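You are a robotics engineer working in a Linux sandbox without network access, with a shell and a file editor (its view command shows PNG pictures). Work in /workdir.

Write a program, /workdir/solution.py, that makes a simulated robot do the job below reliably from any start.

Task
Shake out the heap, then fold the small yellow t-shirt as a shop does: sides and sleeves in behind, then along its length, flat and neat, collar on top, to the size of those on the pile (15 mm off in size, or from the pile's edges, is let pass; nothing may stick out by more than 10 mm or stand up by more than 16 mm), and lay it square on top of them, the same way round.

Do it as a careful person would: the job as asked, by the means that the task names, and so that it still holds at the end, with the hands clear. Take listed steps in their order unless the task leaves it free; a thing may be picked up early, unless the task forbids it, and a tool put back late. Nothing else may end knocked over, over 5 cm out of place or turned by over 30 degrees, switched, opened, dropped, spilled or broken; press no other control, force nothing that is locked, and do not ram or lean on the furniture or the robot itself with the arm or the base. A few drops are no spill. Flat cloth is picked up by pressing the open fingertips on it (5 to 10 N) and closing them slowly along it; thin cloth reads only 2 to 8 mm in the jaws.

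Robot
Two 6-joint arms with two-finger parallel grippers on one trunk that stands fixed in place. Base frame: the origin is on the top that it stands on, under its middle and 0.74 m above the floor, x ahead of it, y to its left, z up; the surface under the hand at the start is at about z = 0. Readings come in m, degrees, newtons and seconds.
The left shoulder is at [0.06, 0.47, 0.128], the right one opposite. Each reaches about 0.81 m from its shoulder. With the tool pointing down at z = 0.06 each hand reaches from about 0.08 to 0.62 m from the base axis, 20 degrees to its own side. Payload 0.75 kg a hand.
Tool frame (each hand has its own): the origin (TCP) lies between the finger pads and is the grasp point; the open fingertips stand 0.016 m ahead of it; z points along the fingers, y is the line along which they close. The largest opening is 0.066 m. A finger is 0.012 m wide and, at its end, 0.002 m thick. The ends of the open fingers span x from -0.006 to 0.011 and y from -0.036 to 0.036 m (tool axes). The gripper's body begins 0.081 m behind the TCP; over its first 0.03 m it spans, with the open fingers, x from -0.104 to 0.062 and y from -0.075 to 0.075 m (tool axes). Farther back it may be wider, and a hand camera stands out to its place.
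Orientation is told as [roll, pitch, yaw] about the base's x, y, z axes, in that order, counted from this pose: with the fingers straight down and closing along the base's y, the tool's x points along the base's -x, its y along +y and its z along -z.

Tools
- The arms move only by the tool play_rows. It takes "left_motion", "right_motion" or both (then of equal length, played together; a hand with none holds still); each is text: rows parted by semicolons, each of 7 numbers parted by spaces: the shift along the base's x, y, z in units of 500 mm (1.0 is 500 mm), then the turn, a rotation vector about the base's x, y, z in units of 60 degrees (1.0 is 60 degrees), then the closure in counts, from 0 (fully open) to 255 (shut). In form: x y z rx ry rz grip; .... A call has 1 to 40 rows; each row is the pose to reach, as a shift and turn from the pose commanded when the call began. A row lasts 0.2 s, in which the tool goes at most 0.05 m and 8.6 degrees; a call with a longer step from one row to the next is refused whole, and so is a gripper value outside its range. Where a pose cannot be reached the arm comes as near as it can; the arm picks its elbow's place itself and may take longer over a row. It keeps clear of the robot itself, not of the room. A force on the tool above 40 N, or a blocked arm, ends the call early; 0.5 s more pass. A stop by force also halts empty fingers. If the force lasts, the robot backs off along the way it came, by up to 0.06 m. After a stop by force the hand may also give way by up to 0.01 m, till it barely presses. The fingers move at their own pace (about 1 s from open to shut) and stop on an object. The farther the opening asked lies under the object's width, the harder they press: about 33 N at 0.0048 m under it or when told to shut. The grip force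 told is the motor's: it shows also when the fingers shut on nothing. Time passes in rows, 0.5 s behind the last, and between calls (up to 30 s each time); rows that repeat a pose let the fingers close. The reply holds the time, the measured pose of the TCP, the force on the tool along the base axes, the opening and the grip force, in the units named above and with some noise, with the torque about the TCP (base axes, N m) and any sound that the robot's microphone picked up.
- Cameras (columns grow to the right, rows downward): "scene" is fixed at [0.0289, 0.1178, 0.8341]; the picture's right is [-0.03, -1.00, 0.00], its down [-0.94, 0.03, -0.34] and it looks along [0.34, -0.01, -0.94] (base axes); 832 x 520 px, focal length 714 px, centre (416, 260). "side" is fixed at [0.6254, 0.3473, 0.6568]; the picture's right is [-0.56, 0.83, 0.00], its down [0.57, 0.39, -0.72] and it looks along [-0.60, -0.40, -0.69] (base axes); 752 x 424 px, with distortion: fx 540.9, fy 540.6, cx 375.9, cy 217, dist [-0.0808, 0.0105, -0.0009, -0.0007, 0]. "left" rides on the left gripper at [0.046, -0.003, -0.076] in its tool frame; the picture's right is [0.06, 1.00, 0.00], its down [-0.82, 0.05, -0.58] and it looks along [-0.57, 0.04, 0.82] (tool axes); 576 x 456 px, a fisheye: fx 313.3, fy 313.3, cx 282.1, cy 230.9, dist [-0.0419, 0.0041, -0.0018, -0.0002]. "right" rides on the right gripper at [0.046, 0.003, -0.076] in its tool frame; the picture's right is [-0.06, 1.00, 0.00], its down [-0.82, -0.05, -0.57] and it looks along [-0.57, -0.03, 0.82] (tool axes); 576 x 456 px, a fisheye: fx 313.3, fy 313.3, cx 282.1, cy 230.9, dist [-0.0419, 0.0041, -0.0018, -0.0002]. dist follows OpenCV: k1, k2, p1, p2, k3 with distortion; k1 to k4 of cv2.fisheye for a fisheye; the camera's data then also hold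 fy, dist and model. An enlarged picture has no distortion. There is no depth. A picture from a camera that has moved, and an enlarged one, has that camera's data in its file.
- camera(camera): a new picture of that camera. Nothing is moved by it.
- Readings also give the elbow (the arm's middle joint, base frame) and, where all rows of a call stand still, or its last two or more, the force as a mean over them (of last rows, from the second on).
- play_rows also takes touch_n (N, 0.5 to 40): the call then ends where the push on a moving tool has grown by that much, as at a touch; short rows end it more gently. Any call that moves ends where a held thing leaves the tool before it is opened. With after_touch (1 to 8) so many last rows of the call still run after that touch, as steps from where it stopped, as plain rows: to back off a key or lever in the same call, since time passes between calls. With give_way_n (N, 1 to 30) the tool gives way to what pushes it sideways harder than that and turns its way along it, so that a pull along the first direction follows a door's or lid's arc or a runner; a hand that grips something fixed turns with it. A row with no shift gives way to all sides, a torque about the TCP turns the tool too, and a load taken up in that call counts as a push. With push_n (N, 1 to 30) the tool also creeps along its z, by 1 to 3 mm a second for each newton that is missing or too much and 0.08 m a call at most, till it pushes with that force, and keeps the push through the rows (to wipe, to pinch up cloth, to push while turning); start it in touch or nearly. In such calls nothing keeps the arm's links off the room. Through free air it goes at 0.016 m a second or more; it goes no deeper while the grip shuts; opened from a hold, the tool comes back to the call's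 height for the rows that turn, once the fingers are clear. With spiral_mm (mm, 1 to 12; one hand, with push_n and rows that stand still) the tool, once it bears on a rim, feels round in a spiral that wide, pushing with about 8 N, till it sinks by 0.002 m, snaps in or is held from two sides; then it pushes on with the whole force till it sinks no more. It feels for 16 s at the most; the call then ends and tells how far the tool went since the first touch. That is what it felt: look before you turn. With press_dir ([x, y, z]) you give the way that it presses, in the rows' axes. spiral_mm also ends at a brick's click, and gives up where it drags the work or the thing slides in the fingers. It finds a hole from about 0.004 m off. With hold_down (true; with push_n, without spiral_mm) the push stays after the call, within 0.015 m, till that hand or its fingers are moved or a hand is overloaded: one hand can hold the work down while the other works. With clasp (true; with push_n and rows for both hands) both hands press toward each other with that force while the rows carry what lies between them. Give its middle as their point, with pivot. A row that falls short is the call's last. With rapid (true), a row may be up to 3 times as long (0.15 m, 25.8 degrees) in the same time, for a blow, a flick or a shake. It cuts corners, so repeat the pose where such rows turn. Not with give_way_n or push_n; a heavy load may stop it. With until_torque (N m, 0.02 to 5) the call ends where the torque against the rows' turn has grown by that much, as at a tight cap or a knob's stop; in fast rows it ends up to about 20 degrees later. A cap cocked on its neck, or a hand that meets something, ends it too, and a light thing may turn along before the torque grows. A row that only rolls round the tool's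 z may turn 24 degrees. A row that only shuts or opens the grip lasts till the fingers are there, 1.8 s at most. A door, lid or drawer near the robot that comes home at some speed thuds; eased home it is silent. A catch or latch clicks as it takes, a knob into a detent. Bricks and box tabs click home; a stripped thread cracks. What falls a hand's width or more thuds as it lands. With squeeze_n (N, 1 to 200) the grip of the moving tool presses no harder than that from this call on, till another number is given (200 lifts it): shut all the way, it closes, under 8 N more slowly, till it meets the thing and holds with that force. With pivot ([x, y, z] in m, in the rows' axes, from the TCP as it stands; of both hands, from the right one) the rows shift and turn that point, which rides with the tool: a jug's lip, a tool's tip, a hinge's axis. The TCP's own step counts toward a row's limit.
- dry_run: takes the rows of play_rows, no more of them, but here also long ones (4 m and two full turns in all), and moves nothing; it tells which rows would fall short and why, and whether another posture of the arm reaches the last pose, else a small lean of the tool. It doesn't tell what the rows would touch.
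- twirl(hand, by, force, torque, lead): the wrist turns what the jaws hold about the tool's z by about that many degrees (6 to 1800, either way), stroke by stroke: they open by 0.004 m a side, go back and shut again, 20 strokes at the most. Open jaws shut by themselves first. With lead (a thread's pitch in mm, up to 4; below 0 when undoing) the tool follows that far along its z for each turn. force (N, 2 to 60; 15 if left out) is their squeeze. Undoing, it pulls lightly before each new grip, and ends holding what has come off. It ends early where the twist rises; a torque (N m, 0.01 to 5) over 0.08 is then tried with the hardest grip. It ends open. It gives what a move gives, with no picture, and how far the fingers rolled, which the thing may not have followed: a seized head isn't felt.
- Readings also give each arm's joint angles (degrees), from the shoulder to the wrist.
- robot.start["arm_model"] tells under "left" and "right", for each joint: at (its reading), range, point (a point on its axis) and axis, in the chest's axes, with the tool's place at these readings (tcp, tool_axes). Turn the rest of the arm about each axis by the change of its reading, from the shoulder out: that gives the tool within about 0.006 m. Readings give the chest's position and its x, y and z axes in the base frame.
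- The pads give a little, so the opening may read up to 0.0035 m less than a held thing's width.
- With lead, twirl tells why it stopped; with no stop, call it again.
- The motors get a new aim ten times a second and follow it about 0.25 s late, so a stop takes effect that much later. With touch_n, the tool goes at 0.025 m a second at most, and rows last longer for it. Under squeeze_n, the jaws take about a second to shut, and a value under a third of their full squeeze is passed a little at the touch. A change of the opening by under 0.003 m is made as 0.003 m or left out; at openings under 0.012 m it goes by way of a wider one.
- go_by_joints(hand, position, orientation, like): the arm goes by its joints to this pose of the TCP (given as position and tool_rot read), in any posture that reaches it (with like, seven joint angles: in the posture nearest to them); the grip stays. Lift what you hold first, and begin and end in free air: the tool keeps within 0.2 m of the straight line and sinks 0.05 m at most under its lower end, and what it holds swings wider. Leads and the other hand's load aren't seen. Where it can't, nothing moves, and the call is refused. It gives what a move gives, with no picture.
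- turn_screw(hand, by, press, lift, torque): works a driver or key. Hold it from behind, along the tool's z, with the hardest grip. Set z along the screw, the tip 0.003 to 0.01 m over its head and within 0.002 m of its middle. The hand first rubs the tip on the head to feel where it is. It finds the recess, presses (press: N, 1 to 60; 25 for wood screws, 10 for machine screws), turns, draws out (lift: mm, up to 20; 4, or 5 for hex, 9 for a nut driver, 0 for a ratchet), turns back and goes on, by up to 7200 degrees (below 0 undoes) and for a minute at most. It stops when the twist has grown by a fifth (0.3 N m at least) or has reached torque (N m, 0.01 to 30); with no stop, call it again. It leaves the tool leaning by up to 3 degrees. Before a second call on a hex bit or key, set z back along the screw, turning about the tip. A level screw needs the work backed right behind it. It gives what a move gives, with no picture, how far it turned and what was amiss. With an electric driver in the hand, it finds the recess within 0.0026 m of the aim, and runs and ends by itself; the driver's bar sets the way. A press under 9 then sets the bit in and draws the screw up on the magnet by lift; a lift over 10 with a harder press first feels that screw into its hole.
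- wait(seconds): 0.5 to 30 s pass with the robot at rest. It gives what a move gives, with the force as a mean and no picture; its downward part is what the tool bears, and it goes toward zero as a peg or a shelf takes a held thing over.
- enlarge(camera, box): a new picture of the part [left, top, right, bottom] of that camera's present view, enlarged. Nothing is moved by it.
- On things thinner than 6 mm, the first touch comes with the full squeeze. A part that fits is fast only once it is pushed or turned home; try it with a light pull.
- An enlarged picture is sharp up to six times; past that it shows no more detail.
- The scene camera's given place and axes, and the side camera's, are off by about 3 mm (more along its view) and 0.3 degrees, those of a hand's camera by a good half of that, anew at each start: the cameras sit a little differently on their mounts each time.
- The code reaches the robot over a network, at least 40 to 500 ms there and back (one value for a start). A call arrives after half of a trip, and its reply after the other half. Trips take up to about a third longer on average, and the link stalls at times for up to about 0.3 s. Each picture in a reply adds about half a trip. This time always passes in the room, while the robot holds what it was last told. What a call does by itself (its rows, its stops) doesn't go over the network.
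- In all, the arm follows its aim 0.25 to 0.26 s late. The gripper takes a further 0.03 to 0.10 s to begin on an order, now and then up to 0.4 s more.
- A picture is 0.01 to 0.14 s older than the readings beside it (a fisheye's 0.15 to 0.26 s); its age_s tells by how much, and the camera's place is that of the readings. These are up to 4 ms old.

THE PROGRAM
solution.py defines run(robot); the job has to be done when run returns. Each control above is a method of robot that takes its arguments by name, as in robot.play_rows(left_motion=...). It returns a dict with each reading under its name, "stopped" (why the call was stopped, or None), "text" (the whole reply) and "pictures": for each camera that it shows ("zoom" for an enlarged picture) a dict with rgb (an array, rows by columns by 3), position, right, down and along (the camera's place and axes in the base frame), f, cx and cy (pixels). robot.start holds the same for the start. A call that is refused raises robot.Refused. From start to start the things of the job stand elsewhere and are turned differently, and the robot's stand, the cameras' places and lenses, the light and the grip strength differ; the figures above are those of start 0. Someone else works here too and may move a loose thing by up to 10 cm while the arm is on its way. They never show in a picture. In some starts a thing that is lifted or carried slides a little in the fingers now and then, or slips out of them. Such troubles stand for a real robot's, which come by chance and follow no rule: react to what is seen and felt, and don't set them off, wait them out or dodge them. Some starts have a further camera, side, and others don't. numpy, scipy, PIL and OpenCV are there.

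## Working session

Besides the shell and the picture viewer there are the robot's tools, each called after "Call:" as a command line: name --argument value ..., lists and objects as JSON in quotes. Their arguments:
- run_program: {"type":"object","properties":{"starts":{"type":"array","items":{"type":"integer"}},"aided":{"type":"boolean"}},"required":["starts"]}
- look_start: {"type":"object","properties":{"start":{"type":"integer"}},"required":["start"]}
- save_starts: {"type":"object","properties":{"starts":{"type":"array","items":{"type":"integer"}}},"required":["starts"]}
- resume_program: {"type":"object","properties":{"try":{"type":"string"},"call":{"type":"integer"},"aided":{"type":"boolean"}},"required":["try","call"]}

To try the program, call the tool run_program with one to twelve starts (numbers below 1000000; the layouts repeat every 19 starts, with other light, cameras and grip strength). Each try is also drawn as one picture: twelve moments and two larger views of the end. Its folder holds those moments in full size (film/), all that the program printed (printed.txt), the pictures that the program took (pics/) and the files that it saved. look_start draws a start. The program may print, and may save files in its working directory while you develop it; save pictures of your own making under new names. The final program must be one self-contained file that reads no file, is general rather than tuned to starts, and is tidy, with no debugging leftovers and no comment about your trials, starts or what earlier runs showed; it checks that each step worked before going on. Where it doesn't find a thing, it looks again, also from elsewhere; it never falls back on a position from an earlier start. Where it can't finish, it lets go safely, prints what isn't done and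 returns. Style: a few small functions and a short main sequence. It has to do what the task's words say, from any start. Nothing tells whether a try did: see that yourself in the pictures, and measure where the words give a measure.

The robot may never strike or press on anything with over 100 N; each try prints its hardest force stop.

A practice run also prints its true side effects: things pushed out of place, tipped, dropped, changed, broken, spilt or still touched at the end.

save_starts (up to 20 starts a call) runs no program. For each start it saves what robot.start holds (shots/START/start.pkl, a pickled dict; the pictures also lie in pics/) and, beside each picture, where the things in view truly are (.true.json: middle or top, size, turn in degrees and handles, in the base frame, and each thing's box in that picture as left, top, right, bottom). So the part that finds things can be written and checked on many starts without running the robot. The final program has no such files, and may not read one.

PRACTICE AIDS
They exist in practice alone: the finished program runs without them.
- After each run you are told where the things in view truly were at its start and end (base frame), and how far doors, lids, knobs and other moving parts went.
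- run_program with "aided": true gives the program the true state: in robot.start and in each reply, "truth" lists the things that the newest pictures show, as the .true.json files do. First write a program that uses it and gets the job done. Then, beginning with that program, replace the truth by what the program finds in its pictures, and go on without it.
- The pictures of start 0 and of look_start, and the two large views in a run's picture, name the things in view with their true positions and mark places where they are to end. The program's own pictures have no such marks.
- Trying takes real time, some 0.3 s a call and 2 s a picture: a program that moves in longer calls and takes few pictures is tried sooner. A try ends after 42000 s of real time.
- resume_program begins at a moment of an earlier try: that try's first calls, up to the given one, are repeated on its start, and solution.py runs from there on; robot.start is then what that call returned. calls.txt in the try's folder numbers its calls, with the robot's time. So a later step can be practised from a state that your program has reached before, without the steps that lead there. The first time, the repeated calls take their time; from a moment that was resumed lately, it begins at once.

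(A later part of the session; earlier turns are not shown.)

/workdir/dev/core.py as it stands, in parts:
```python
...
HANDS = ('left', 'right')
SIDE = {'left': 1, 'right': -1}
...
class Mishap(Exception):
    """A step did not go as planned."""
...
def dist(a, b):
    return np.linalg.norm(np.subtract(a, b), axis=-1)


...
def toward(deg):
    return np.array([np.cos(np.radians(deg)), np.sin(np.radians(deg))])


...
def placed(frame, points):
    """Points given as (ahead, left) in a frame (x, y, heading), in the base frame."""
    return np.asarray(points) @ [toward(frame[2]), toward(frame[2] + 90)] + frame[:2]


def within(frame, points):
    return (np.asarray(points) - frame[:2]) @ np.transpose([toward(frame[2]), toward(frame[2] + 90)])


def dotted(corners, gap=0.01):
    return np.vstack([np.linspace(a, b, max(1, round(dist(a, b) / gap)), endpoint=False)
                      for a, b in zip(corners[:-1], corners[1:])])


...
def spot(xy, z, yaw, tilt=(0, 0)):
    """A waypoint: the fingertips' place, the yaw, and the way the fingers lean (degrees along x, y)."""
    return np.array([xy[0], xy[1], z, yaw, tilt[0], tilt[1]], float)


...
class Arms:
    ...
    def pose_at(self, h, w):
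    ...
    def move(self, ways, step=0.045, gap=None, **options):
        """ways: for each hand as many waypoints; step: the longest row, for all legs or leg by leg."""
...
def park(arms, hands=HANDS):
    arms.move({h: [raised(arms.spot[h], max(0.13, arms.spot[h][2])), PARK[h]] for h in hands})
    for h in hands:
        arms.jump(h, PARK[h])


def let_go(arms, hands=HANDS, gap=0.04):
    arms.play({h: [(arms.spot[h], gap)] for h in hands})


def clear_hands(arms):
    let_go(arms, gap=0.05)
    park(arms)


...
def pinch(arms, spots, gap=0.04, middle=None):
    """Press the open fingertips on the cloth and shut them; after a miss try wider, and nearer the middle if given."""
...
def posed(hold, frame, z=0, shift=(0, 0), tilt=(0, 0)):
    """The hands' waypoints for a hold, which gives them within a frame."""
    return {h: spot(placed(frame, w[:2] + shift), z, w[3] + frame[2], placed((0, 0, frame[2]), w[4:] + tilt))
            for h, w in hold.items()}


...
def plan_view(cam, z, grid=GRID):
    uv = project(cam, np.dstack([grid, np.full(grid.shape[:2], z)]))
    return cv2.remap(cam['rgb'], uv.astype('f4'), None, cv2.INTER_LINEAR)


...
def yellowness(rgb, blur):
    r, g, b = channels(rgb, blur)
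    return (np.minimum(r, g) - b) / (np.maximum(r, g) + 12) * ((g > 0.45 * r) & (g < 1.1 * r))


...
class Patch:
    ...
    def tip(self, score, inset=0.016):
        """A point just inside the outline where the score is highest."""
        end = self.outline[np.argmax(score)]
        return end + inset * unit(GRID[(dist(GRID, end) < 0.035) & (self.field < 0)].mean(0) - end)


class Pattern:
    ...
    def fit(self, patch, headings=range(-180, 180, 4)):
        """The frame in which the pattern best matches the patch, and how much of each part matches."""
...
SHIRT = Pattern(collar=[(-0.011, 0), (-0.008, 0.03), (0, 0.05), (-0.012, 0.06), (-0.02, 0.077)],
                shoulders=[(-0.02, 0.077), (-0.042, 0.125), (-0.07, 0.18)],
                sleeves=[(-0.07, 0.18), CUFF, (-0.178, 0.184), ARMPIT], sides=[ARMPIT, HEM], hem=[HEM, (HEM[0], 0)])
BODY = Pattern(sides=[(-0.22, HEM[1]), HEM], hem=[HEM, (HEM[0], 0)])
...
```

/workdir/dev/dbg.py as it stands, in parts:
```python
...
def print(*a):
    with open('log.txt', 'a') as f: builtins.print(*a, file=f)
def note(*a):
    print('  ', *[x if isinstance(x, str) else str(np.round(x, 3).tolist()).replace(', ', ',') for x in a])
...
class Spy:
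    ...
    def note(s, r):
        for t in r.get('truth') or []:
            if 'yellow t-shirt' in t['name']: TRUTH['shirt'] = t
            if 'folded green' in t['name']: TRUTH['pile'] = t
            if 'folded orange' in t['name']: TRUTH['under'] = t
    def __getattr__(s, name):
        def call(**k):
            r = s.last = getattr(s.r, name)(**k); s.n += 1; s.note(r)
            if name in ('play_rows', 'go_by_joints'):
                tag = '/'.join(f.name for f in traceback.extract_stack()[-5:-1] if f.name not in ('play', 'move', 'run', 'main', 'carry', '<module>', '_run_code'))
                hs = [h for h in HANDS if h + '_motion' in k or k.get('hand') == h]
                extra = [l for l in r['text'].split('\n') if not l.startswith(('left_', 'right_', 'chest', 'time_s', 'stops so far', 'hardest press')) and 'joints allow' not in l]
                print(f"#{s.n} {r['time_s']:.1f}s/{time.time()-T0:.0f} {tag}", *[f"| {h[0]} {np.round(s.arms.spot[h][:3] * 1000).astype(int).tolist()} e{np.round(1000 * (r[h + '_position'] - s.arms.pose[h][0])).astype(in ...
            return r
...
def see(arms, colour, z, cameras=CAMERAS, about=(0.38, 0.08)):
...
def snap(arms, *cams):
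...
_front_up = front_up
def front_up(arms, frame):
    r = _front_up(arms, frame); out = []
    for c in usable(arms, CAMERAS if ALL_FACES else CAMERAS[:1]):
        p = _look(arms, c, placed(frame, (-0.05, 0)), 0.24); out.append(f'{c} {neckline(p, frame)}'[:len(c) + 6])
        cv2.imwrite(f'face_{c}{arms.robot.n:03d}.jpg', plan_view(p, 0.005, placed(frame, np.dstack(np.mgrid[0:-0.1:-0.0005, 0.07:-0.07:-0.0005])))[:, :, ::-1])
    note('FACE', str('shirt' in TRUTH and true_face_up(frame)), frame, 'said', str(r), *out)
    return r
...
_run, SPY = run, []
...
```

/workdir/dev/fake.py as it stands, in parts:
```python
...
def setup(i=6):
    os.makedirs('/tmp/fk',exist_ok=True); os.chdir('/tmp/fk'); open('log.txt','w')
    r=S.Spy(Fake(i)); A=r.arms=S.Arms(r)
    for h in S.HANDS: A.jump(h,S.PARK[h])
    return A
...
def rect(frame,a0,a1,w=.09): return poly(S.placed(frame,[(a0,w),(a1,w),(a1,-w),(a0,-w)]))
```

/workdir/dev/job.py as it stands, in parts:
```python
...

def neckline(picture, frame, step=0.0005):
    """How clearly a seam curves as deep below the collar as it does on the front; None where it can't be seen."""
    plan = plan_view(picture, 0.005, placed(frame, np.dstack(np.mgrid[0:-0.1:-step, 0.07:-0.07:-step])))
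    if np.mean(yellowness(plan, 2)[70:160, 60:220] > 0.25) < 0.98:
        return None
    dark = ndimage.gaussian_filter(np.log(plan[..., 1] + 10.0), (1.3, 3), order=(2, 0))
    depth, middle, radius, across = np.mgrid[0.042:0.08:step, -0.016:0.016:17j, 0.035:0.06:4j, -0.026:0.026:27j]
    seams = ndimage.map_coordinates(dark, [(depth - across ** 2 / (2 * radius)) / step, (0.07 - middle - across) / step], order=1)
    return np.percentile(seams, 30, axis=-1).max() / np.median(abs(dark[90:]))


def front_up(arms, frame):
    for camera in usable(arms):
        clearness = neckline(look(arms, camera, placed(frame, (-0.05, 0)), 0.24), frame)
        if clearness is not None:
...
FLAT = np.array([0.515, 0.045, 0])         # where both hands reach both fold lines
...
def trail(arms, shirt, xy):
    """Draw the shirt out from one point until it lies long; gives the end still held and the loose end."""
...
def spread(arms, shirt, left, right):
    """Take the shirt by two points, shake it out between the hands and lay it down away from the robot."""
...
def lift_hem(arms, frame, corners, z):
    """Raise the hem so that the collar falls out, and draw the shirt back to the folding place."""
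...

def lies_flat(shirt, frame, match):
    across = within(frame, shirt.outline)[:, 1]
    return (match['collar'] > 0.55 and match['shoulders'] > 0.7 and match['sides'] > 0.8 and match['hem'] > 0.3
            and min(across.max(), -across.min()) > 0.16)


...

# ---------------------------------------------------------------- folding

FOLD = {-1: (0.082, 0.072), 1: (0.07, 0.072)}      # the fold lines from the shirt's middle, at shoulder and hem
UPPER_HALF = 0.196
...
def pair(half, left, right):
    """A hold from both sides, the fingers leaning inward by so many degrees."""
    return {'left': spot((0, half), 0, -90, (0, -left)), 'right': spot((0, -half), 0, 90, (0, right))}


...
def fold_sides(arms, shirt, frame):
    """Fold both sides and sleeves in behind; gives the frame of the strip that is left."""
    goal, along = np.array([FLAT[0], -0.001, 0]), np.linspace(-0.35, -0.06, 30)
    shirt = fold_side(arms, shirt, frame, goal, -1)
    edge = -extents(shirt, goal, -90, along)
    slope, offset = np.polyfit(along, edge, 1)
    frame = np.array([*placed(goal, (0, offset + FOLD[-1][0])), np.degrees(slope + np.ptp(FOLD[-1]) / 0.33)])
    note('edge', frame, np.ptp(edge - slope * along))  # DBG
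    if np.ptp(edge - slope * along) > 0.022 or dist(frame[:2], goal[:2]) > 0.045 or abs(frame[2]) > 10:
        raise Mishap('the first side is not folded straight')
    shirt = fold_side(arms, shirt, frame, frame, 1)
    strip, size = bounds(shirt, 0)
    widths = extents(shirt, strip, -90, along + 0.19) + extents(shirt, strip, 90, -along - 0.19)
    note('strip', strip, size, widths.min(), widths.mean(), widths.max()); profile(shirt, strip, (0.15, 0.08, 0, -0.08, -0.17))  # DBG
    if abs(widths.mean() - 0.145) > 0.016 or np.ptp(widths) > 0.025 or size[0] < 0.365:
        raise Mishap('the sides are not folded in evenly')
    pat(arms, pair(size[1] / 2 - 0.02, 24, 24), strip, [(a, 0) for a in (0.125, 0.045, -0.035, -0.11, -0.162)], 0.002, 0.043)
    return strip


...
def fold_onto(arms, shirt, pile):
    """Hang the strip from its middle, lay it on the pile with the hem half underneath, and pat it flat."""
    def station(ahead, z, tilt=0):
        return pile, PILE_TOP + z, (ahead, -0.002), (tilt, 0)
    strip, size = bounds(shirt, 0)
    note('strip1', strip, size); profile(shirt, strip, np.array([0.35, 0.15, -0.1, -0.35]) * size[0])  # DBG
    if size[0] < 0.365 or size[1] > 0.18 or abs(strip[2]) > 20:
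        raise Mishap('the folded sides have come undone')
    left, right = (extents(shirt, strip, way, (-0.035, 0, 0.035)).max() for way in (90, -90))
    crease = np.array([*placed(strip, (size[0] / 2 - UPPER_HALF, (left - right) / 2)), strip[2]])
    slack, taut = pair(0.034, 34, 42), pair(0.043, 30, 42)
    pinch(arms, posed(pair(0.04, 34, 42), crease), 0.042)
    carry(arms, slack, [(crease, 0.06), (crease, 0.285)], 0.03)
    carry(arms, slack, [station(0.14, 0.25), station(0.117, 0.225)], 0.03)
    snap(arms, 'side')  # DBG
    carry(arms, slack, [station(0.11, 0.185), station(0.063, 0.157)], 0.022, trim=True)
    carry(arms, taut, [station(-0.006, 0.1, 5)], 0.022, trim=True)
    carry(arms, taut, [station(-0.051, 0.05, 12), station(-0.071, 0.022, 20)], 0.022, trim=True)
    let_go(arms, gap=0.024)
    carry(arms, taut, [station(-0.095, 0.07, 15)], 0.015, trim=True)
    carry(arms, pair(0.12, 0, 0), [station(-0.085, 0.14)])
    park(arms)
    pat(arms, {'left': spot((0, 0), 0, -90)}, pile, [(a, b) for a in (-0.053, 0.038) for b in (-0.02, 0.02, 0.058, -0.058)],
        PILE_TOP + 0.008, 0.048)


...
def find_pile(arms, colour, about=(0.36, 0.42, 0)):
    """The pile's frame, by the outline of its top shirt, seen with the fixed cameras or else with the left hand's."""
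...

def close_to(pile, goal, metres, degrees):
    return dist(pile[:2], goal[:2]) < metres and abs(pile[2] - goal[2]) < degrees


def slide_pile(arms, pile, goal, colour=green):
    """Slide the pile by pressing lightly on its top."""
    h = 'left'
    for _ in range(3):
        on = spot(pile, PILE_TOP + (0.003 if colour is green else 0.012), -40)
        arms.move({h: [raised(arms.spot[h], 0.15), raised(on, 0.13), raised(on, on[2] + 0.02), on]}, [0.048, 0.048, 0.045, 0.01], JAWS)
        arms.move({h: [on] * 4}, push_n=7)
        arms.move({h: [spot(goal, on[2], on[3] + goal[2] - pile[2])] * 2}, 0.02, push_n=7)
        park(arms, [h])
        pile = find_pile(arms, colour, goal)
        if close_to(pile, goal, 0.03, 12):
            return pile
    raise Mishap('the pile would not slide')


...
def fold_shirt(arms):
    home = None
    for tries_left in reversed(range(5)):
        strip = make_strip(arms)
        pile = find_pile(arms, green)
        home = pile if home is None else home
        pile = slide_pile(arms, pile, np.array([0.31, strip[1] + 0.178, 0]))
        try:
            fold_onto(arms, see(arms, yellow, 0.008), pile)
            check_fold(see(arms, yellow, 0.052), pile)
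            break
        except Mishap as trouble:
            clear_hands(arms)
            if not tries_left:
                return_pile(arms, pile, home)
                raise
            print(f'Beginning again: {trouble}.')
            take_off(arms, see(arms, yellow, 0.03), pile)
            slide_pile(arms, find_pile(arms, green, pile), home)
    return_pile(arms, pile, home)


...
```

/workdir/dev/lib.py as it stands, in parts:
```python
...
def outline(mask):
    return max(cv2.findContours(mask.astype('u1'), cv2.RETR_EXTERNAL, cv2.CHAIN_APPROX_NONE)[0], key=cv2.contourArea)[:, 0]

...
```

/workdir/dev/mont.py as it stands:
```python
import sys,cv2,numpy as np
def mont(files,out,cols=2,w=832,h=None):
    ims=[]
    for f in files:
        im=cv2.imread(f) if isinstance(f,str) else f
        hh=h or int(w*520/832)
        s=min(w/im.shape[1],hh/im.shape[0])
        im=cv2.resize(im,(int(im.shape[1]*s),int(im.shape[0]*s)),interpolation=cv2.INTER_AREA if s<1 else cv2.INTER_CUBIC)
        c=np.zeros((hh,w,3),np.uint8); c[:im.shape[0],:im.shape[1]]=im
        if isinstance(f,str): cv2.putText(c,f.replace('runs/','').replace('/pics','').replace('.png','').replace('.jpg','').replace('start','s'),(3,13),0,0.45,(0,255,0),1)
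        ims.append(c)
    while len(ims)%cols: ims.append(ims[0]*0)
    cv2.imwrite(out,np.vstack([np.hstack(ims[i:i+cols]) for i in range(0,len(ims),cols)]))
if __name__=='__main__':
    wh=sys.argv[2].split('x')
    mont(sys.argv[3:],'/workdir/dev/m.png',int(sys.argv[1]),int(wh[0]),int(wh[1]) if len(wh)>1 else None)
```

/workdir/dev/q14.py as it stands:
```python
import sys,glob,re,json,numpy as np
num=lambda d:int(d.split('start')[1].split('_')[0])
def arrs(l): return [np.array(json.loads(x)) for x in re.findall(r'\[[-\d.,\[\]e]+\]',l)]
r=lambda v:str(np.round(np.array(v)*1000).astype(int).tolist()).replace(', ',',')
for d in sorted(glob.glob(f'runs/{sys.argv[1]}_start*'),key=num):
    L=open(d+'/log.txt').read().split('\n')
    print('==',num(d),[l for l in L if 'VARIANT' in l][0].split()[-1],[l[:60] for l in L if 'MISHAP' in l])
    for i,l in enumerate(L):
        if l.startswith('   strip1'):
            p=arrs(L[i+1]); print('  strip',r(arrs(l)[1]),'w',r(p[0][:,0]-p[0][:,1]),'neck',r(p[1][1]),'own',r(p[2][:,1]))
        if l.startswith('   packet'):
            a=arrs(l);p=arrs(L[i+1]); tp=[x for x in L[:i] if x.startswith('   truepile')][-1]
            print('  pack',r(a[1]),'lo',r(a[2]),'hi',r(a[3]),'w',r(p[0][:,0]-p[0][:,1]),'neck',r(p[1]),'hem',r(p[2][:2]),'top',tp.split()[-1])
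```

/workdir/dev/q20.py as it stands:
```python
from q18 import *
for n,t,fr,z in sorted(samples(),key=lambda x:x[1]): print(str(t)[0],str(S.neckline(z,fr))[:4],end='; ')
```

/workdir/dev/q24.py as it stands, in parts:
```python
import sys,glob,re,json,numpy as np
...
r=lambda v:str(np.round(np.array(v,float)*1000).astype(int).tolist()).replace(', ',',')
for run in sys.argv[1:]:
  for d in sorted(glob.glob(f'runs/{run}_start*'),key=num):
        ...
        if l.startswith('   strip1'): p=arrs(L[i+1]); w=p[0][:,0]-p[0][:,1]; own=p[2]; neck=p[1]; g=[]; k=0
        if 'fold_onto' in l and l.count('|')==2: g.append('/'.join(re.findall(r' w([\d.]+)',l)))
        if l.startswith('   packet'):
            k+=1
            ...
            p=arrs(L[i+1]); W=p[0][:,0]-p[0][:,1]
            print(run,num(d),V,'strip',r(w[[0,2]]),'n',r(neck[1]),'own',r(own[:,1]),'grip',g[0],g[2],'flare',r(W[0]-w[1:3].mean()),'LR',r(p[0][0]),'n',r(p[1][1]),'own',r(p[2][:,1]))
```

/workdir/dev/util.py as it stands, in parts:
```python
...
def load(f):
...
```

```bash
cd /workdir; sed -i "s/extract_stack()\[-5:-1\] if f.name not in ('play',/extract_stack()[-6:-1] if f.name not in ('call', 'play',/" dev/dbg.py; sed -i "s/if 'fold_onto' in l and l.count('|')==2: g.append/if l.count('|')==2: g.append/; s/^for run in/g=[]\nfor run in/; s/'grip',g\[0\],g\[2\]/'grip',g[1],g[2]/" dev/q24.py; python3 dev/q24.py 020; python3 - <<'EOF'
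import glob,re
for d in sorted(glob.glob('/workdir/runs/017_start*')):
    L=open(d+'/log.txt').read().split('\n')
    print(d[-5:],[l for l in L if 'VARIANT' in l][0].split()[-1],*[ (lambda a:[round((x[0]-x[1])*1000) for x in a])(eval(l.split()[1])) for l in L if l.startswith('   profile')][:5])
EOF
```

```text
020 1920 [0] strip [153,148] n 12 own [16,0,51,-16] grip 6.3/7.1 5.9/6.1 flare 62 LR [98,-112] n 21 own [69,-91,-28,-54]
020 3807 [1] strip [150,156] n 9 own [36,-20,-49,-46] grip 7.7/6.3 3.5/5.3 flare 35 LR [96,-94] n -3 own [73,-46,-1,-1]
020 3829 [1] strip [133,140] n -1 own [10,-42,45,-32] grip 6.4/5.2 6.4/4.9 flare 44 LR [90,-93] n 0 own [78,-10,23,-48]
020 3829 [1] strip [150,147] n 11 own [9,-16,59,-28] grip 6.7/4.9 6.4/4.9 flare 30 LR [92,-85] n 13 own [45,-11,31,-41]
020 3863 [0] strip [153,149] n 15 own [12,-29,12,-20] grip 5.0/4.6 4.8/4.4 flare 66 LR [110,-104] n -2 own [72,-29,-13,-10]
020 3887 [0] strip [162,154] n -2 own [70,-8,34,-40] grip 6.7/7.0 6.1/6.5 flare 48 LR [99,-104] n -16 own [71,-28,15,-8]
020 3887 [0] strip [167,161] n -6 own [42,10,18,-30] grip 6.1/6.7 5.1/6.3 flare 33 LR [90,-102] n -11 own [34,-28,9,-24]
020 3909 [0] strip [143,140] n 4 own [7,2,49,-18] grip 3.8/4.6 3.6/4.4 flare 50 LR [98,-90] n -2 own [68,-52,39,-32]
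020 3929 [0] strip [150,148] n 21 own [20,-16,51,-34] grip 8.0/8.0 6.8/7.6 flare 41 LR [101,-87] n 22 own [64,-15,31,-29]
020 3950 [0] strip [141,139] n 5 own [10,-2,49,-29] grip 6.6/4.2 6.4/4.2 flare 37 LR [79,-96] n -8 own [35,-35,40,-50]
020 3952 [0] strip [147,150] n 20 own [32,-11,22,5] grip 6.5/4.7 4.7/4.5 flare 37 LR [106,-78] n 25 own [79,-12,29,-1]
020 3952 [0] strip [147,146] n 8 own [19,-9,5,-12] grip 4.3/5.0 4.0/5.0 flare 39 LR [86,-96] n 4 own [47,-33,-10,-22]
020 3987 [0] strip [152,153] n 11 own [15,-12,51,-33] grip 4.6/4.2 4.2/4.2 flare 66 LR [95,-122] n -18 own [74,-87,-3,-47]
t1900 [0,0,0,0] [169, 166, 163, 162, 157] [170, 161, 162, 159] [207, 186, 167] [207, 185, 169] [205, 182, 174]
t1941 [1,1,1,1] [167, 164, 162, 162, 153] [178, 170, 171, 158] [205, 198, 180] [207, 204, 183] [191, 204, 181]
t1961 [0,0,2,0] [186, 180, 156, 155, 153] [195, 164, 155, 154]
t1983 [1,0,0,1] [163, 161, 166, 161, 156] [169, 167, 168, 158] [188, 189, 171] [186, 199, 172] [161, 198, 173]
t2003 [0,1,0,1] [159, 146, 140, 150, 153] [159, 144, 146, 154] [181, 171, 172] [179, 172, 174] [173, 169, 196]
t2043 [1,1,0,0] [155, 151, 151, 148, 143] [160, 155, 152, 156] [193, 182, 159] [195, 186, 160] [183, 181, 160]
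t2064 [0,0,1,1] [189, 173, 165, 163, 156] [190, 170, 163, 161] [164, 194, 196] [164, 197, 197] [143, 164, 127]
t2106 [1,0,1,0] [168, 165, 164, 160, 155] [171, 170, 168, 160] [205, 202, 185] [209, 207, 184] [195, 200, 193]
t2127 [0,1,1,0] [193, 164, 164, 163, 171] [193, 162, 163, 169] [190, 198, 172] [191, 203, 174] [184, 197, 168]
rt460 [1,0,2,1]
rt521 [0,1,2,1] [178, 173, 168, 164, 162] [178, 169, 166, 162] [210, 198, 177] [211, 202, 175] [186, 202, 181]
rt582 [1,1,2,0]
```

```bash
cd /workdir; python3 dev/q14.py 018 | grep -E "==|pack" | awk '/^==/{printf "\n%s %s", $2,$3} /pack/{printf " | %s %s %s", $2,$8,$NF}'; echo; python3 dev/mont.py 6 280x200 runs/020_start3863/face_*.jpg runs/020_start3829/face_*.jpg
```

```text
521 [1,0,1]
1900 [0,0,0] | [205,213] [208,199,161] 0.087 | [211,212] [208,201,161] 0.074 | [212,204] [177,174,161] 0.082 | [212,209] [186,188,164] 0.078 | [206,205] [191,185,161] 0.078
1941 [1,1,1] | [197,189] [185,178,160] 0.081 | [207,191] [186,178,162] 0.071 | [208,185] [183,176,152] 0.074 | [206,187] [184,177,153] 0.07 | [199,198] [189,181,159] 0.077
1961 [0,0,0] | [192,183] [181,175,158] 0.083 | [203,183] [182,177,156] 0.073 | [203,174] [177,171,157] 0.073 | [203,178] [182,173,159] 0.073 | [199,175] [175,169,152] 0.073
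1983 [1,0,1] | [188,172] [166,163,155] 0.083 | [199,174] [170,170,152] 0.074 | [202,166] [166,163,155] 0.077 | [202,168] [168,164,155] 0.073 | [199,168] [159,167,155] 0.073
2003 [0,1,1] | [203,208] [208,191,164] 0.084 | [211,213] [211,192,164] 0.074 | [212,188] [172,175,161] 0.078 | [217,191] [181,181,162] 0.078 | [204,184] [175,174,162] 0.078
2023 [0,1,1]
2043 [1,1,0] | [198,190] [185,172,153] 0.078 | [208,191] [186,173,152] 0.07 | [208,182] [173,167,155] 0.072 | [207,185] [177,170,155] 0.071 | [178,204] [177,162,144] 0.071
2064 [0,0,1] | [208,197] [189,185,167] 0.082 | [213,196] [195,187,165] 0.077 | [217,184] [178,174,162] 0.081 | [215,189] [183,177,163] 0.078 | [172,217] [169,207,95] 0.074
2084 [1,1,0] | [205,163] [159,161,150] 0.081 | [204,169] [162,166,151] 0.074 | [209,158] [153,157,148] 0.076 | [206,163] [161,163,149] 0.074 | [208,181] [178,177,169] 0.073
2106 [1,0,0] | [198,173] [170,164,148] 0.079 | [202,177] [172,167,143] 0.072 | [205,171] [164,159,134] 0.075 | [205,173] [163,160,133] 0.075 | [194,191] [191,172,159] 0.079
2127 [0,1,0] | [199,176] [173,170,157] 0.086 | [206,181] [178,172,158] 0.077 | [207,169] [165,159,156] 0.079 | [207,178] [175,168,157] 0.077 | [200,176] [174,168,154] 0.077
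```

View /workdir/dev/m.png

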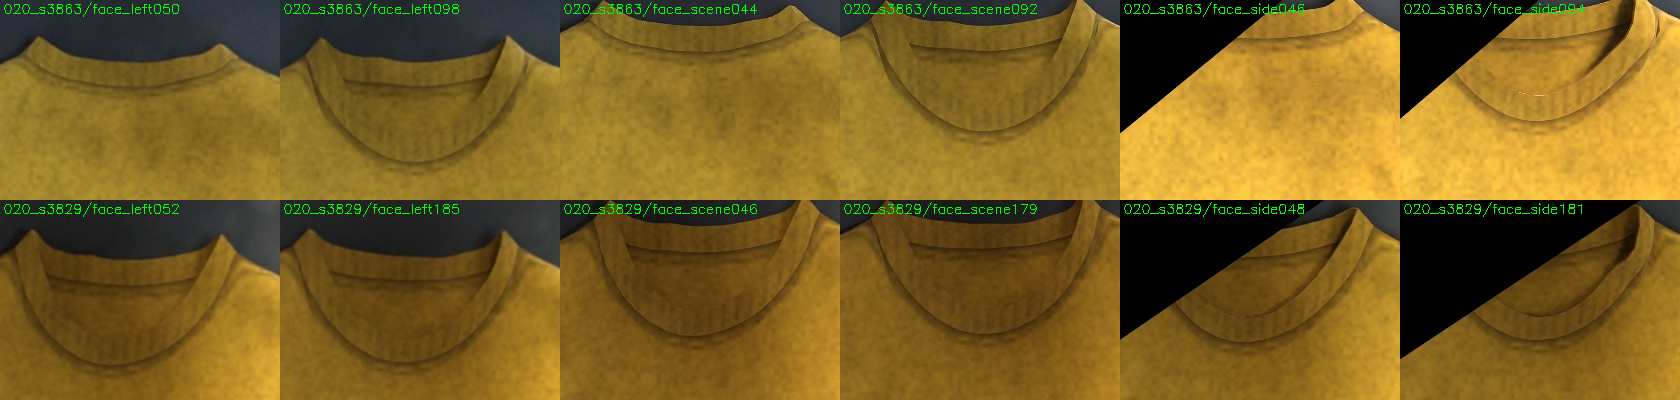

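```bash
cd /workdir; cp dev/job.py dev/job_020.py; python3 - <<'EOF'
s=open('dev/job.py').read()
a=s.index('def neckline'); b=s.index('def front_up')
s=s[:a]+'''def neckline(picture, frame, step=0.0005):
    """How clearly a seam curves as deep below the neck's edge as it does on the front; None where it can't be seen."""
    plan = plan_view(picture, 0.005, placed(frame, np.dstack(np.mgrid[0.02:-0.12:-step, 0.05:-0.05:-step])))
    cloth = yellowness(plan, 2) > 0.25
    edge = np.argmax(cloth[:, 80:120].mean(1) > 0.5)
    if not 10 < edge < 130 or not plan[edge - 10, 100].any() or cloth[edge + 50:edge + 135, 20:180].mean() < 0.98:
        return None
    dark = ndimage.gaussian_filter(np.log(plan[edge:edge + 150, :, 1] + 10.0), (1.3, 3), order=(2, 0))
    depth, middle, radius, across = np.mgrid[0.038:0.068:step, -0.02:0.02:21j, 0.035:0.06:4j, -0.026:0.026:27j]
    seams = ndimage.map_coordinates(dark, [(depth - across ** 2 / (2 * radius)) / step, (0.05 - middle - across) / step], order=1)
    return np.percentile(seams, 30, axis=-1).max() / np.median(abs(dark[60:]))


'''+s[b:]
a=s.index('def lies_flat'); b=s.index('# ---------------------------------------------------------------- folding')
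s=s[:a]+'''def turn_over(arms, shirt, frame):
    """Lift the shirt by its left side and lay it down to the right, like a page."""
    seen, goal = within(frame, shirt.outline), np.array([0.53, 0.07, 8])
    sleeve, corner = (within(frame, shirt.tip(seen @ way, 0.02)) for way in ((0.8, 1), (-1, 1)))
    def station(w, across, z, side):
        return spot(placed(goal, (w[0], across - side * w[1])), z + (1 - abs(side)) * w[1], 0)
    hold = {'left': spot(sleeve, 0, 0), 'right': spot(corner, 0, 0)}
    pinch(arms, posed(hold, frame), 0.038, shirt.middle)
    arms.move({h: [station(w, -0.06, 0.14, -1), station(w, 0.02, 0.17, 0), station(w, 0.02, 0.27, 0), station(w, 0.2, 0.27, 0),
                   station(w, 0.2, 0.22, 0), station(w, 0.04, 0.045, 1), station(w, 0, 0.008, 1)] for h, w in hold.items()},
              [0.04] * 4 + [0.02, 0.03, 0.025])
    snap(arms, 'side')  # DBG
    let_go(arms, gap=0.044)
    park(arms)


def lies_flat(shirt, frame, match, body, square):
    across = within(frame, shirt.outline)[:, 1]
    return (match['collar'] > 0.55 and match['collar'] + match['shoulders'] > 1.3 and min(square.values()) > 0.8
            and close_to(frame, body, 0.022, 5) and min(across.max(), -across.min()) > 0.16)


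def shake_out(arms):
    """Work until the shirt lies flat, front up, in the folding place; gives its shape and frame."""
    lifts, stuck = 0, False
    for _ in range(24):
        shirt = see(arms, yellow, 0.004)
        (frame, match), (body, square) = SHIRT.fit(shirt), BODY.fit(shirt, range(-24, 25, 4))
        note('fit', frame, list(match.values()), body, list(square.values()), shirt.area)  # DBG
        flat = lies_flat(shirt, frame, match, body, square) and close_to(frame, FLAT, 0.045, 8)
        if flat and front_up(arms, frame):
            return shirt, frame
        seen = within(body, shirt.outline)
        hem = {h: seen[np.argmax(seen @ [-1, SIDE[h]] - (seen[:, 0] > -0.3))] + (0.018, -0.018 * SIDE[h]) for h in HANDS}
        hem_free = abs(body[2]) < 35 and shirt.area > 0.066 and min(square.values()) > (0.55 if shirt.area > 0.095 else 0.72)
        cuffs = [shirt.tip(shirt.outline @ toward(frame[2] - 75 * SIDE[h])) for h in HANDS]
        cuffs_free = (match['collar'] + match['shoulders'] > 1.4 and abs(frame[2]) > 105 and shirt.area > 0.055
                      and dist(*cuffs) > 0.31 and all(arms.radius(h, xy) < 0.65 for h, xy in zip(HANDS, cuffs)))
        try:
            if flat and not stuck:
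                turn_over(arms, shirt, frame)
            elif hem_free and lifts < 3 and not stuck:
                lift_hem(arms, body, hem, (0.32, 0.38, 0.35)[lifts])
                lifts += 1
                continue
            elif cuffs_free and not stuck:
                spread(arms, shirt, *cuffs)
            else:
                far = np.maximum(0, dist(shirt.outline, arms.shoulder['left'][:2]) - 0.6)
                core = shirt.outline.mean(0) + 0.1 * toward(30) * (shirt.area > 0.04)
                spread(arms, *trail(arms, shirt, shirt.tip(dist(shirt.outline, core) - 3 * far, 0.013)))
            lifts, stuck = 0, False
        except Mishap as trouble:
            print(f'Taking a new hold: {trouble}.')
            clear_hands(arms)
            lifts, stuck = 0, not stuck
    raise Mishap('the shirt would not lie flat')


'''+s[b:]
s=s.replace("FOLD = {-1: (0.082, 0.072), 1: (0.07, 0.072)}","FOLD = {-1: (0.074, 0.073), 1: (0.074, 0.073)}")
s=s.replace("np.array([FLAT[0], -0.001, 0])","np.array([FLAT[0], -0.004, 0])")
s=s.replace('''    slack, taut = pair(0.034, 34, 42), pair(0.043, 30, 42)
    pinch(arms, posed(pair(0.04, 34, 42), crease), 0.042)''','''    slack, taut = pair(U - 0.003, LT, RT), pair(U + 0.003, LT, RT)
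    pinch(arms, posed(pair(U, LT, RT), crease), 0.042)''')
s=s.replace('''            slide_pile(arms, find_pile(arms, green, pile), home)
''','''            slide_pile(arms, find_pile(arms, green, pile), home)
            park(arms, ['left'])
''')
a=s.index('def close_to'); b=s.index('def slide_pile'); ct=s[a:b]; s=s[:a]+s[b:]
open('dev/job.py','w').write(s)
c=open('dev/core.py').read(); c=c.replace('def dotted(',ct+'def dotted(').replace('close_to(pile, goal','close_to(frame, goal').replace('dist(pile[:2], goal[:2]) < metres and abs(pile[2]','dist(frame[:2], goal[:2]) < metres and abs(frame[2]'); open('dev/core.py','w').write(c)
EOF
cat > dev/v6.py <<'EOF'

STARTS = [3829, 3887, 3909, 3929, 3950, 3952, 3987, 3863, 1900, 2084, 1983, 2106]
V = STARTS.index(START) if START in STARTS else 0
LIMIT, CAP, ALL_FACES, FORCE = 0, 230, False, False
U, LT, RT = [(0.027, 40, 42), (0.016, 46, 46)][V % 2]
VARIANT = [U]
def return_pile(*a): raise TimeoutError
EOF
cat dev/core.py dev/job.py dev/dbg.py dev/v6.py > solution.py; cd dev; python3 q20.py; cat > k4.py <<'EOF'
from fake import *
A=setup(2); S.SPY.append(A.robot)
pr=A.robot.r.play_rows
def spy(**k):
    r=pr(**k); builtins.print({h:(np.round(r[h+'_position'],3).tolist(),np.round(r[h+'_tool_rot']).tolist()) for h in S.HANDS}); return r
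pa=A.play
def play(rows,**k):
    if len(rows)==2:
      for (a,_),(b,_) in list(zip(*rows.values()))[::4]:
        o=[]
        for h,w in zip(rows,(a,b)):
            p,r=A.pose_at(h,w); z=r.apply(S.DOWN); o+=[h[0],np.round(w[:3],2).tolist(),round(np.degrees(np.arccos(-z[2]))),round(1000*S.dist(p+S.TIP*z,w[:3]))]
        builtins.print(*o)
    pa(rows,**k)
A.play=play
S.turn_over(A,flat(S.FLAT),S.FLAT)
A.play=pa
st=np.array([.32,-.004,0]);p=np.array([.315,.19,3])
for S.U,S.LT,S.RT in [(0.027, 40, 42), (0.016, 46, 46)]: S.fold_onto(A,rect(st,-.195,.195,.075),p)
print(''.join(l for l in open('log.txt') if '!!' in l), A.reading['time_s'])
EOF
python3 k4.py
```

```text
F 0.51; F 0.27; F 0.57; F 0.55; F 0.80; F 0.44; F 0.78; F 0.43; F 0.54; F 0.29; T 10.1; T 9.93; T 8.41; T 9.48; T 9.78; T 8.50; T 10.0; T 9.98; T 8.30; T 9.54; T None; T 10.3; T 10.4; T 10.7; T 10.6; T 11.1; T 9.84; T 9.66; T 9.96; T 9.52; T 9.92; T 2.39; T 7.84; T 9.08; T 9.02; T 10.8; T 9.26; T 8.90; T 10.4; T 8.07; T 9.63; T 10.5; T 8.48; l [0.29, 0.46, 0.2] 0 0 r [0.2, -0.27, 0.2] 2 0
l [0.32, 0.41, 0.18] 0 0 r [0.18, -0.16, 0.18] 10 0
l [0.35, 0.36, 0.16] 0 0 r [0.17, -0.05, 0.16] 19 0
l [0.38, 0.31, 0.15] 0 0 r [0.16, 0.06, 0.15] 27 0
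l [0.41, 0.26, 0.13] 0 0 r [0.14, 0.18, 0.13] 41 0
l [0.41, 0.26, 0.02] 0 0 r [0.14, 0.18, 0.02] 37 0
l [0.41, 0.26, 0.0] 0 0 r [0.14, 0.18, 0.0] 36 0
l [0.41, 0.25, 0.03] 0 0 r [0.15, 0.16, 0.03] 30 0
l [0.4, 0.21, 0.12] 0 0 r [0.15, 0.1, 0.12] 10 0
l [0.41, 0.17, 0.21] 0 0 r [0.16, 0.07, 0.19] 9 0
l [0.41, 0.11, 0.31] 18 0 r [0.16, 0.05, 0.25] 15 0
l [0.42, 0.07, 0.42] 44 0 r [0.16, 0.04, 0.33] 26 0
l [0.41, 0.13, 0.48] 52 0 r [0.15, 0.09, 0.4] 47 0
l [0.4, 0.23, 0.48] 41 0 r [0.14, 0.19, 0.4] 68 0
l [0.4, 0.25, 0.43] 26 0 r [0.14, 0.22, 0.35] 66 0
l [0.41, 0.17, 0.35] 15 0 r [0.14, 0.15, 0.28] 40 0
l [0.42, 0.09, 0.26] 14 0 r [0.15, 0.09, 0.22] 16 0
l [0.43, 0.01, 0.17] 18 0 r [0.16, 0.02, 0.15] 0 0
l [0.44, -0.07, 0.09] 28 0 r [0.17, -0.04, 0.08] 0 0
l [0.45, -0.14, 0.02] 42 0 r [0.18, -0.1, 0.02] 0 0
l [0.45, -0.16, 0.01] 46 0 r [0.18, -0.11, 0.01] 0 0
l [0.45, -0.16, 0.05] 47 0 r [0.18, -0.11, 0.05] 0 0
l [0.44, -0.11, 0.14] 38 0 r [0.18, -0.13, 0.14] 0 0/workdir/dev/k4.py:12: RuntimeWarning: invalid value encountered in arccos
  p,r=A.pose_at(h,w); z=r.apply(S.DOWN); o+=[h[0],np.round(w[:3],2).tolist(),round(np.degrees(np.arccos(-z[2]))),round(1000*S.dist(p+S.TIP*z,w[:3]))]
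Traceback (most recent call last):
  File "/workdir/dev/k4.py", line 16, in <module>
    S.turn_over(A,flat(S.FLAT),S.FLAT)
    ~~~~~~~~~~~^^^^^^^^^^^^^^^^^^^^^^^
  File "/workdir/solution.py", line 504, in turn_over
    park(arms)
    ~~~~^^^^^^
  File "/workdir/solution.py", line 170, in park
    arms.move({h: [raised(arms.spot[h], max(0.13, arms.spot[h][2])), PARK[h]] for h in hands})
    ~~~~~~~~~^^^^^^^^^^^^^^^^^^^^^^^^^^^^^^^^^^^^^^^^^^^^^^^^^^^^^^^^^^^^^^^^^^^^^^^^^^^^^^^^^
  File "/workdir/solution.py", line 148, in move
    self.play({h: [(w, self.gap[h] if gap is None else gap) for w in rows[h][1:]] for h in ways}, **options)
    ~~~~~~~~~^^^^^^^^^^^^^^^^^^^^^^^^^^^^^^^^^^^^^^^^^^^^^^^^^^^^^^^^^^^^^^^^^^^^^^^^^^^^^^^^^^^^^^^^^^^^^^^
  File "/workdir/dev/k4.py", line 12, in play
    p,r=A.pose_at(h,w); z=r.apply(S.DOWN); o+=[h[0],np.round(w[:3],2).tolist(),round(np.degrees(np.arccos(-z[2]))),round(1000*S.dist(p+S.TIP*z,w[:3]))]
                                                                               ~~~~~^^^^^^^^^^^^^^^^^^^^^^^^^^^^^^
ValueError: cannot convert float NaN to integer
```

```bash
cd /workdir; python3 - <<'EOF'
s=open('dev/job.py').read()
s=s.replace("z + (1 - abs(side)) * w[1], 0)","z + (1 - abs(side)) * w[1], w[3])").replace("hold = {'left': spot(sleeve, 0, 0), 'right': spot(corner, 0, 0)}","hold = {'left': spot(np.minimum(sleeve, 0.18), 0, -45), 'right': spot(corner, 0, 80)}")
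open('dev/job.py','w').write(s)
EOF
cat dev/core.py dev/job.py dev/dbg.py dev/v6.py > solution.py; cd dev; sed -i 's/^A.play=play//' k4.py; python3 k4.py
```

```text
#34 79.0s/1 fold_onto | l [431,207,266] e[0,0,0] F[0,1,0] w3.0 | r [433,181,266] e[0,0,0] F[-1,-2,0] w3.0 !! {'right far': np.float64(0.765)}
 109.80000000000001
```

```bash
cd /workdir; python3 -c "
import pickle;s=pickle.load(open('shots/0/start.pkl','rb'));print(s['arm_model']['left']['range'],s['arm_model']['right']['range'])"; ls runs/020_start3950/film; python3 dev/mont.py 2 752x470 runs/020_start1920/snap*.jpg runs/020_start3952/snap106.jpg
```

```text
[[-175.0, 175.0], [-104.0, 70.0], [0.0, 0.0], [2.0, 178.0], [-175.0, 175.0], [-105.0, 126.0], [-175.0, 175.0]] [[-175.0, 175.0], [-104.0, 70.0], [0.0, 0.0], [2.0, 178.0], [-175.0, 175.0], [-105.0, 126.0], [-175.0, 175.0]]
00_0s.png
01_16s.png
02_39s.png
03_68s.png
04_89s.png
05_97s.png
06_130s.png
07_157s.png
08_186s.png
09_226s.png
10_259s.png
11_268s.png
```

View /workdir/dev/m.png

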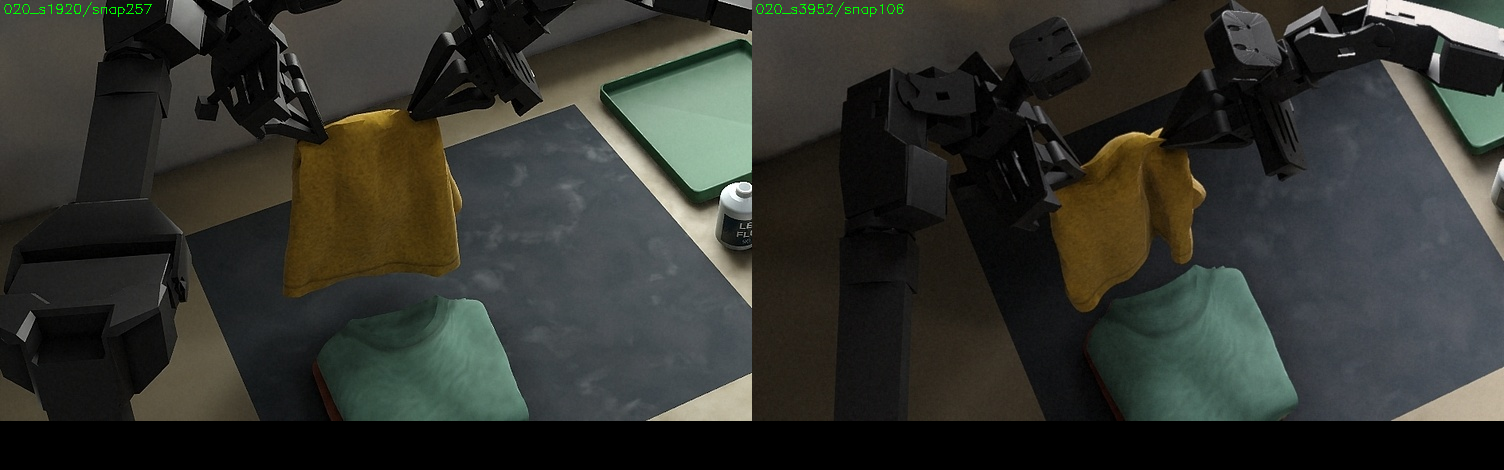

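```bash
cd /workdir; sed -i 's/\[(0.027, 40, 42), (0.016, 46, 46)\]/[(0.029, 34, 44), (0.019, 35, 48)]/' dev/v6.py; cat dev/core.py dev/job.py dev/dbg.py dev/v6.py > solution.py; cd dev; cat > k5.py <<'EOF'
from fake import *
A=setup(2); S.SPY.append(A.robot)
pa=A.play
def play(rows,**k):
    if len(rows)==2:
        g=[]
        for (a,_),(b,_) in zip(*rows.values()):
            P=[]
            for h,w in zip(rows,(a,b)):
                p,r=A.pose_at(h,w); P.append(p+r.apply([[.104,y,z] for y in np.linspace(-.03,.03,7) for z in (.081,.096,.111)]))
            g.append(((P[0][:,1].min()-P[1][:,1].max()),S.dist(P[0][:,None],P[1]).min()))
        builtins.print(np.round(np.min(g,0)*1000).astype(int).tolist(),end=' ')
    pa(rows,**k)
A.play=play
st=np.array([.32,-.004,0]);p=np.array([.315,.18,0])
for S.U,S.LT,S.RT in [(.04,34,42),(0.029, 34, 44), (0.019, 35, 48)]: S.fold_onto(A,rect(st,-.195,.195,.075),p); builtins.print()
print(''.join(l for l in open('log.txt') if '!!' in l), A.reading['time_s'])
EOF
python3 k5.py
```

```text
[36, 36] [36, 36] [30, 30] [30, 30] [45, 46] [34, 34] [23, 24] [23, 24] [22, 24] [25, 26] [48, 49] 
[19, 19] [19, 19] [13, 13] [13, 13] [29, 30] [17, 17] [10, 11] [10, 11] [9, 12] [14, 16] [48, 49] 
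[11, 11] [11, 11] [5, 6] [5, 6] [20, 20] [9, 10] [5, 7] [5, 7] [4, 7] [9, 11] [48, 49] 
 128.2
```

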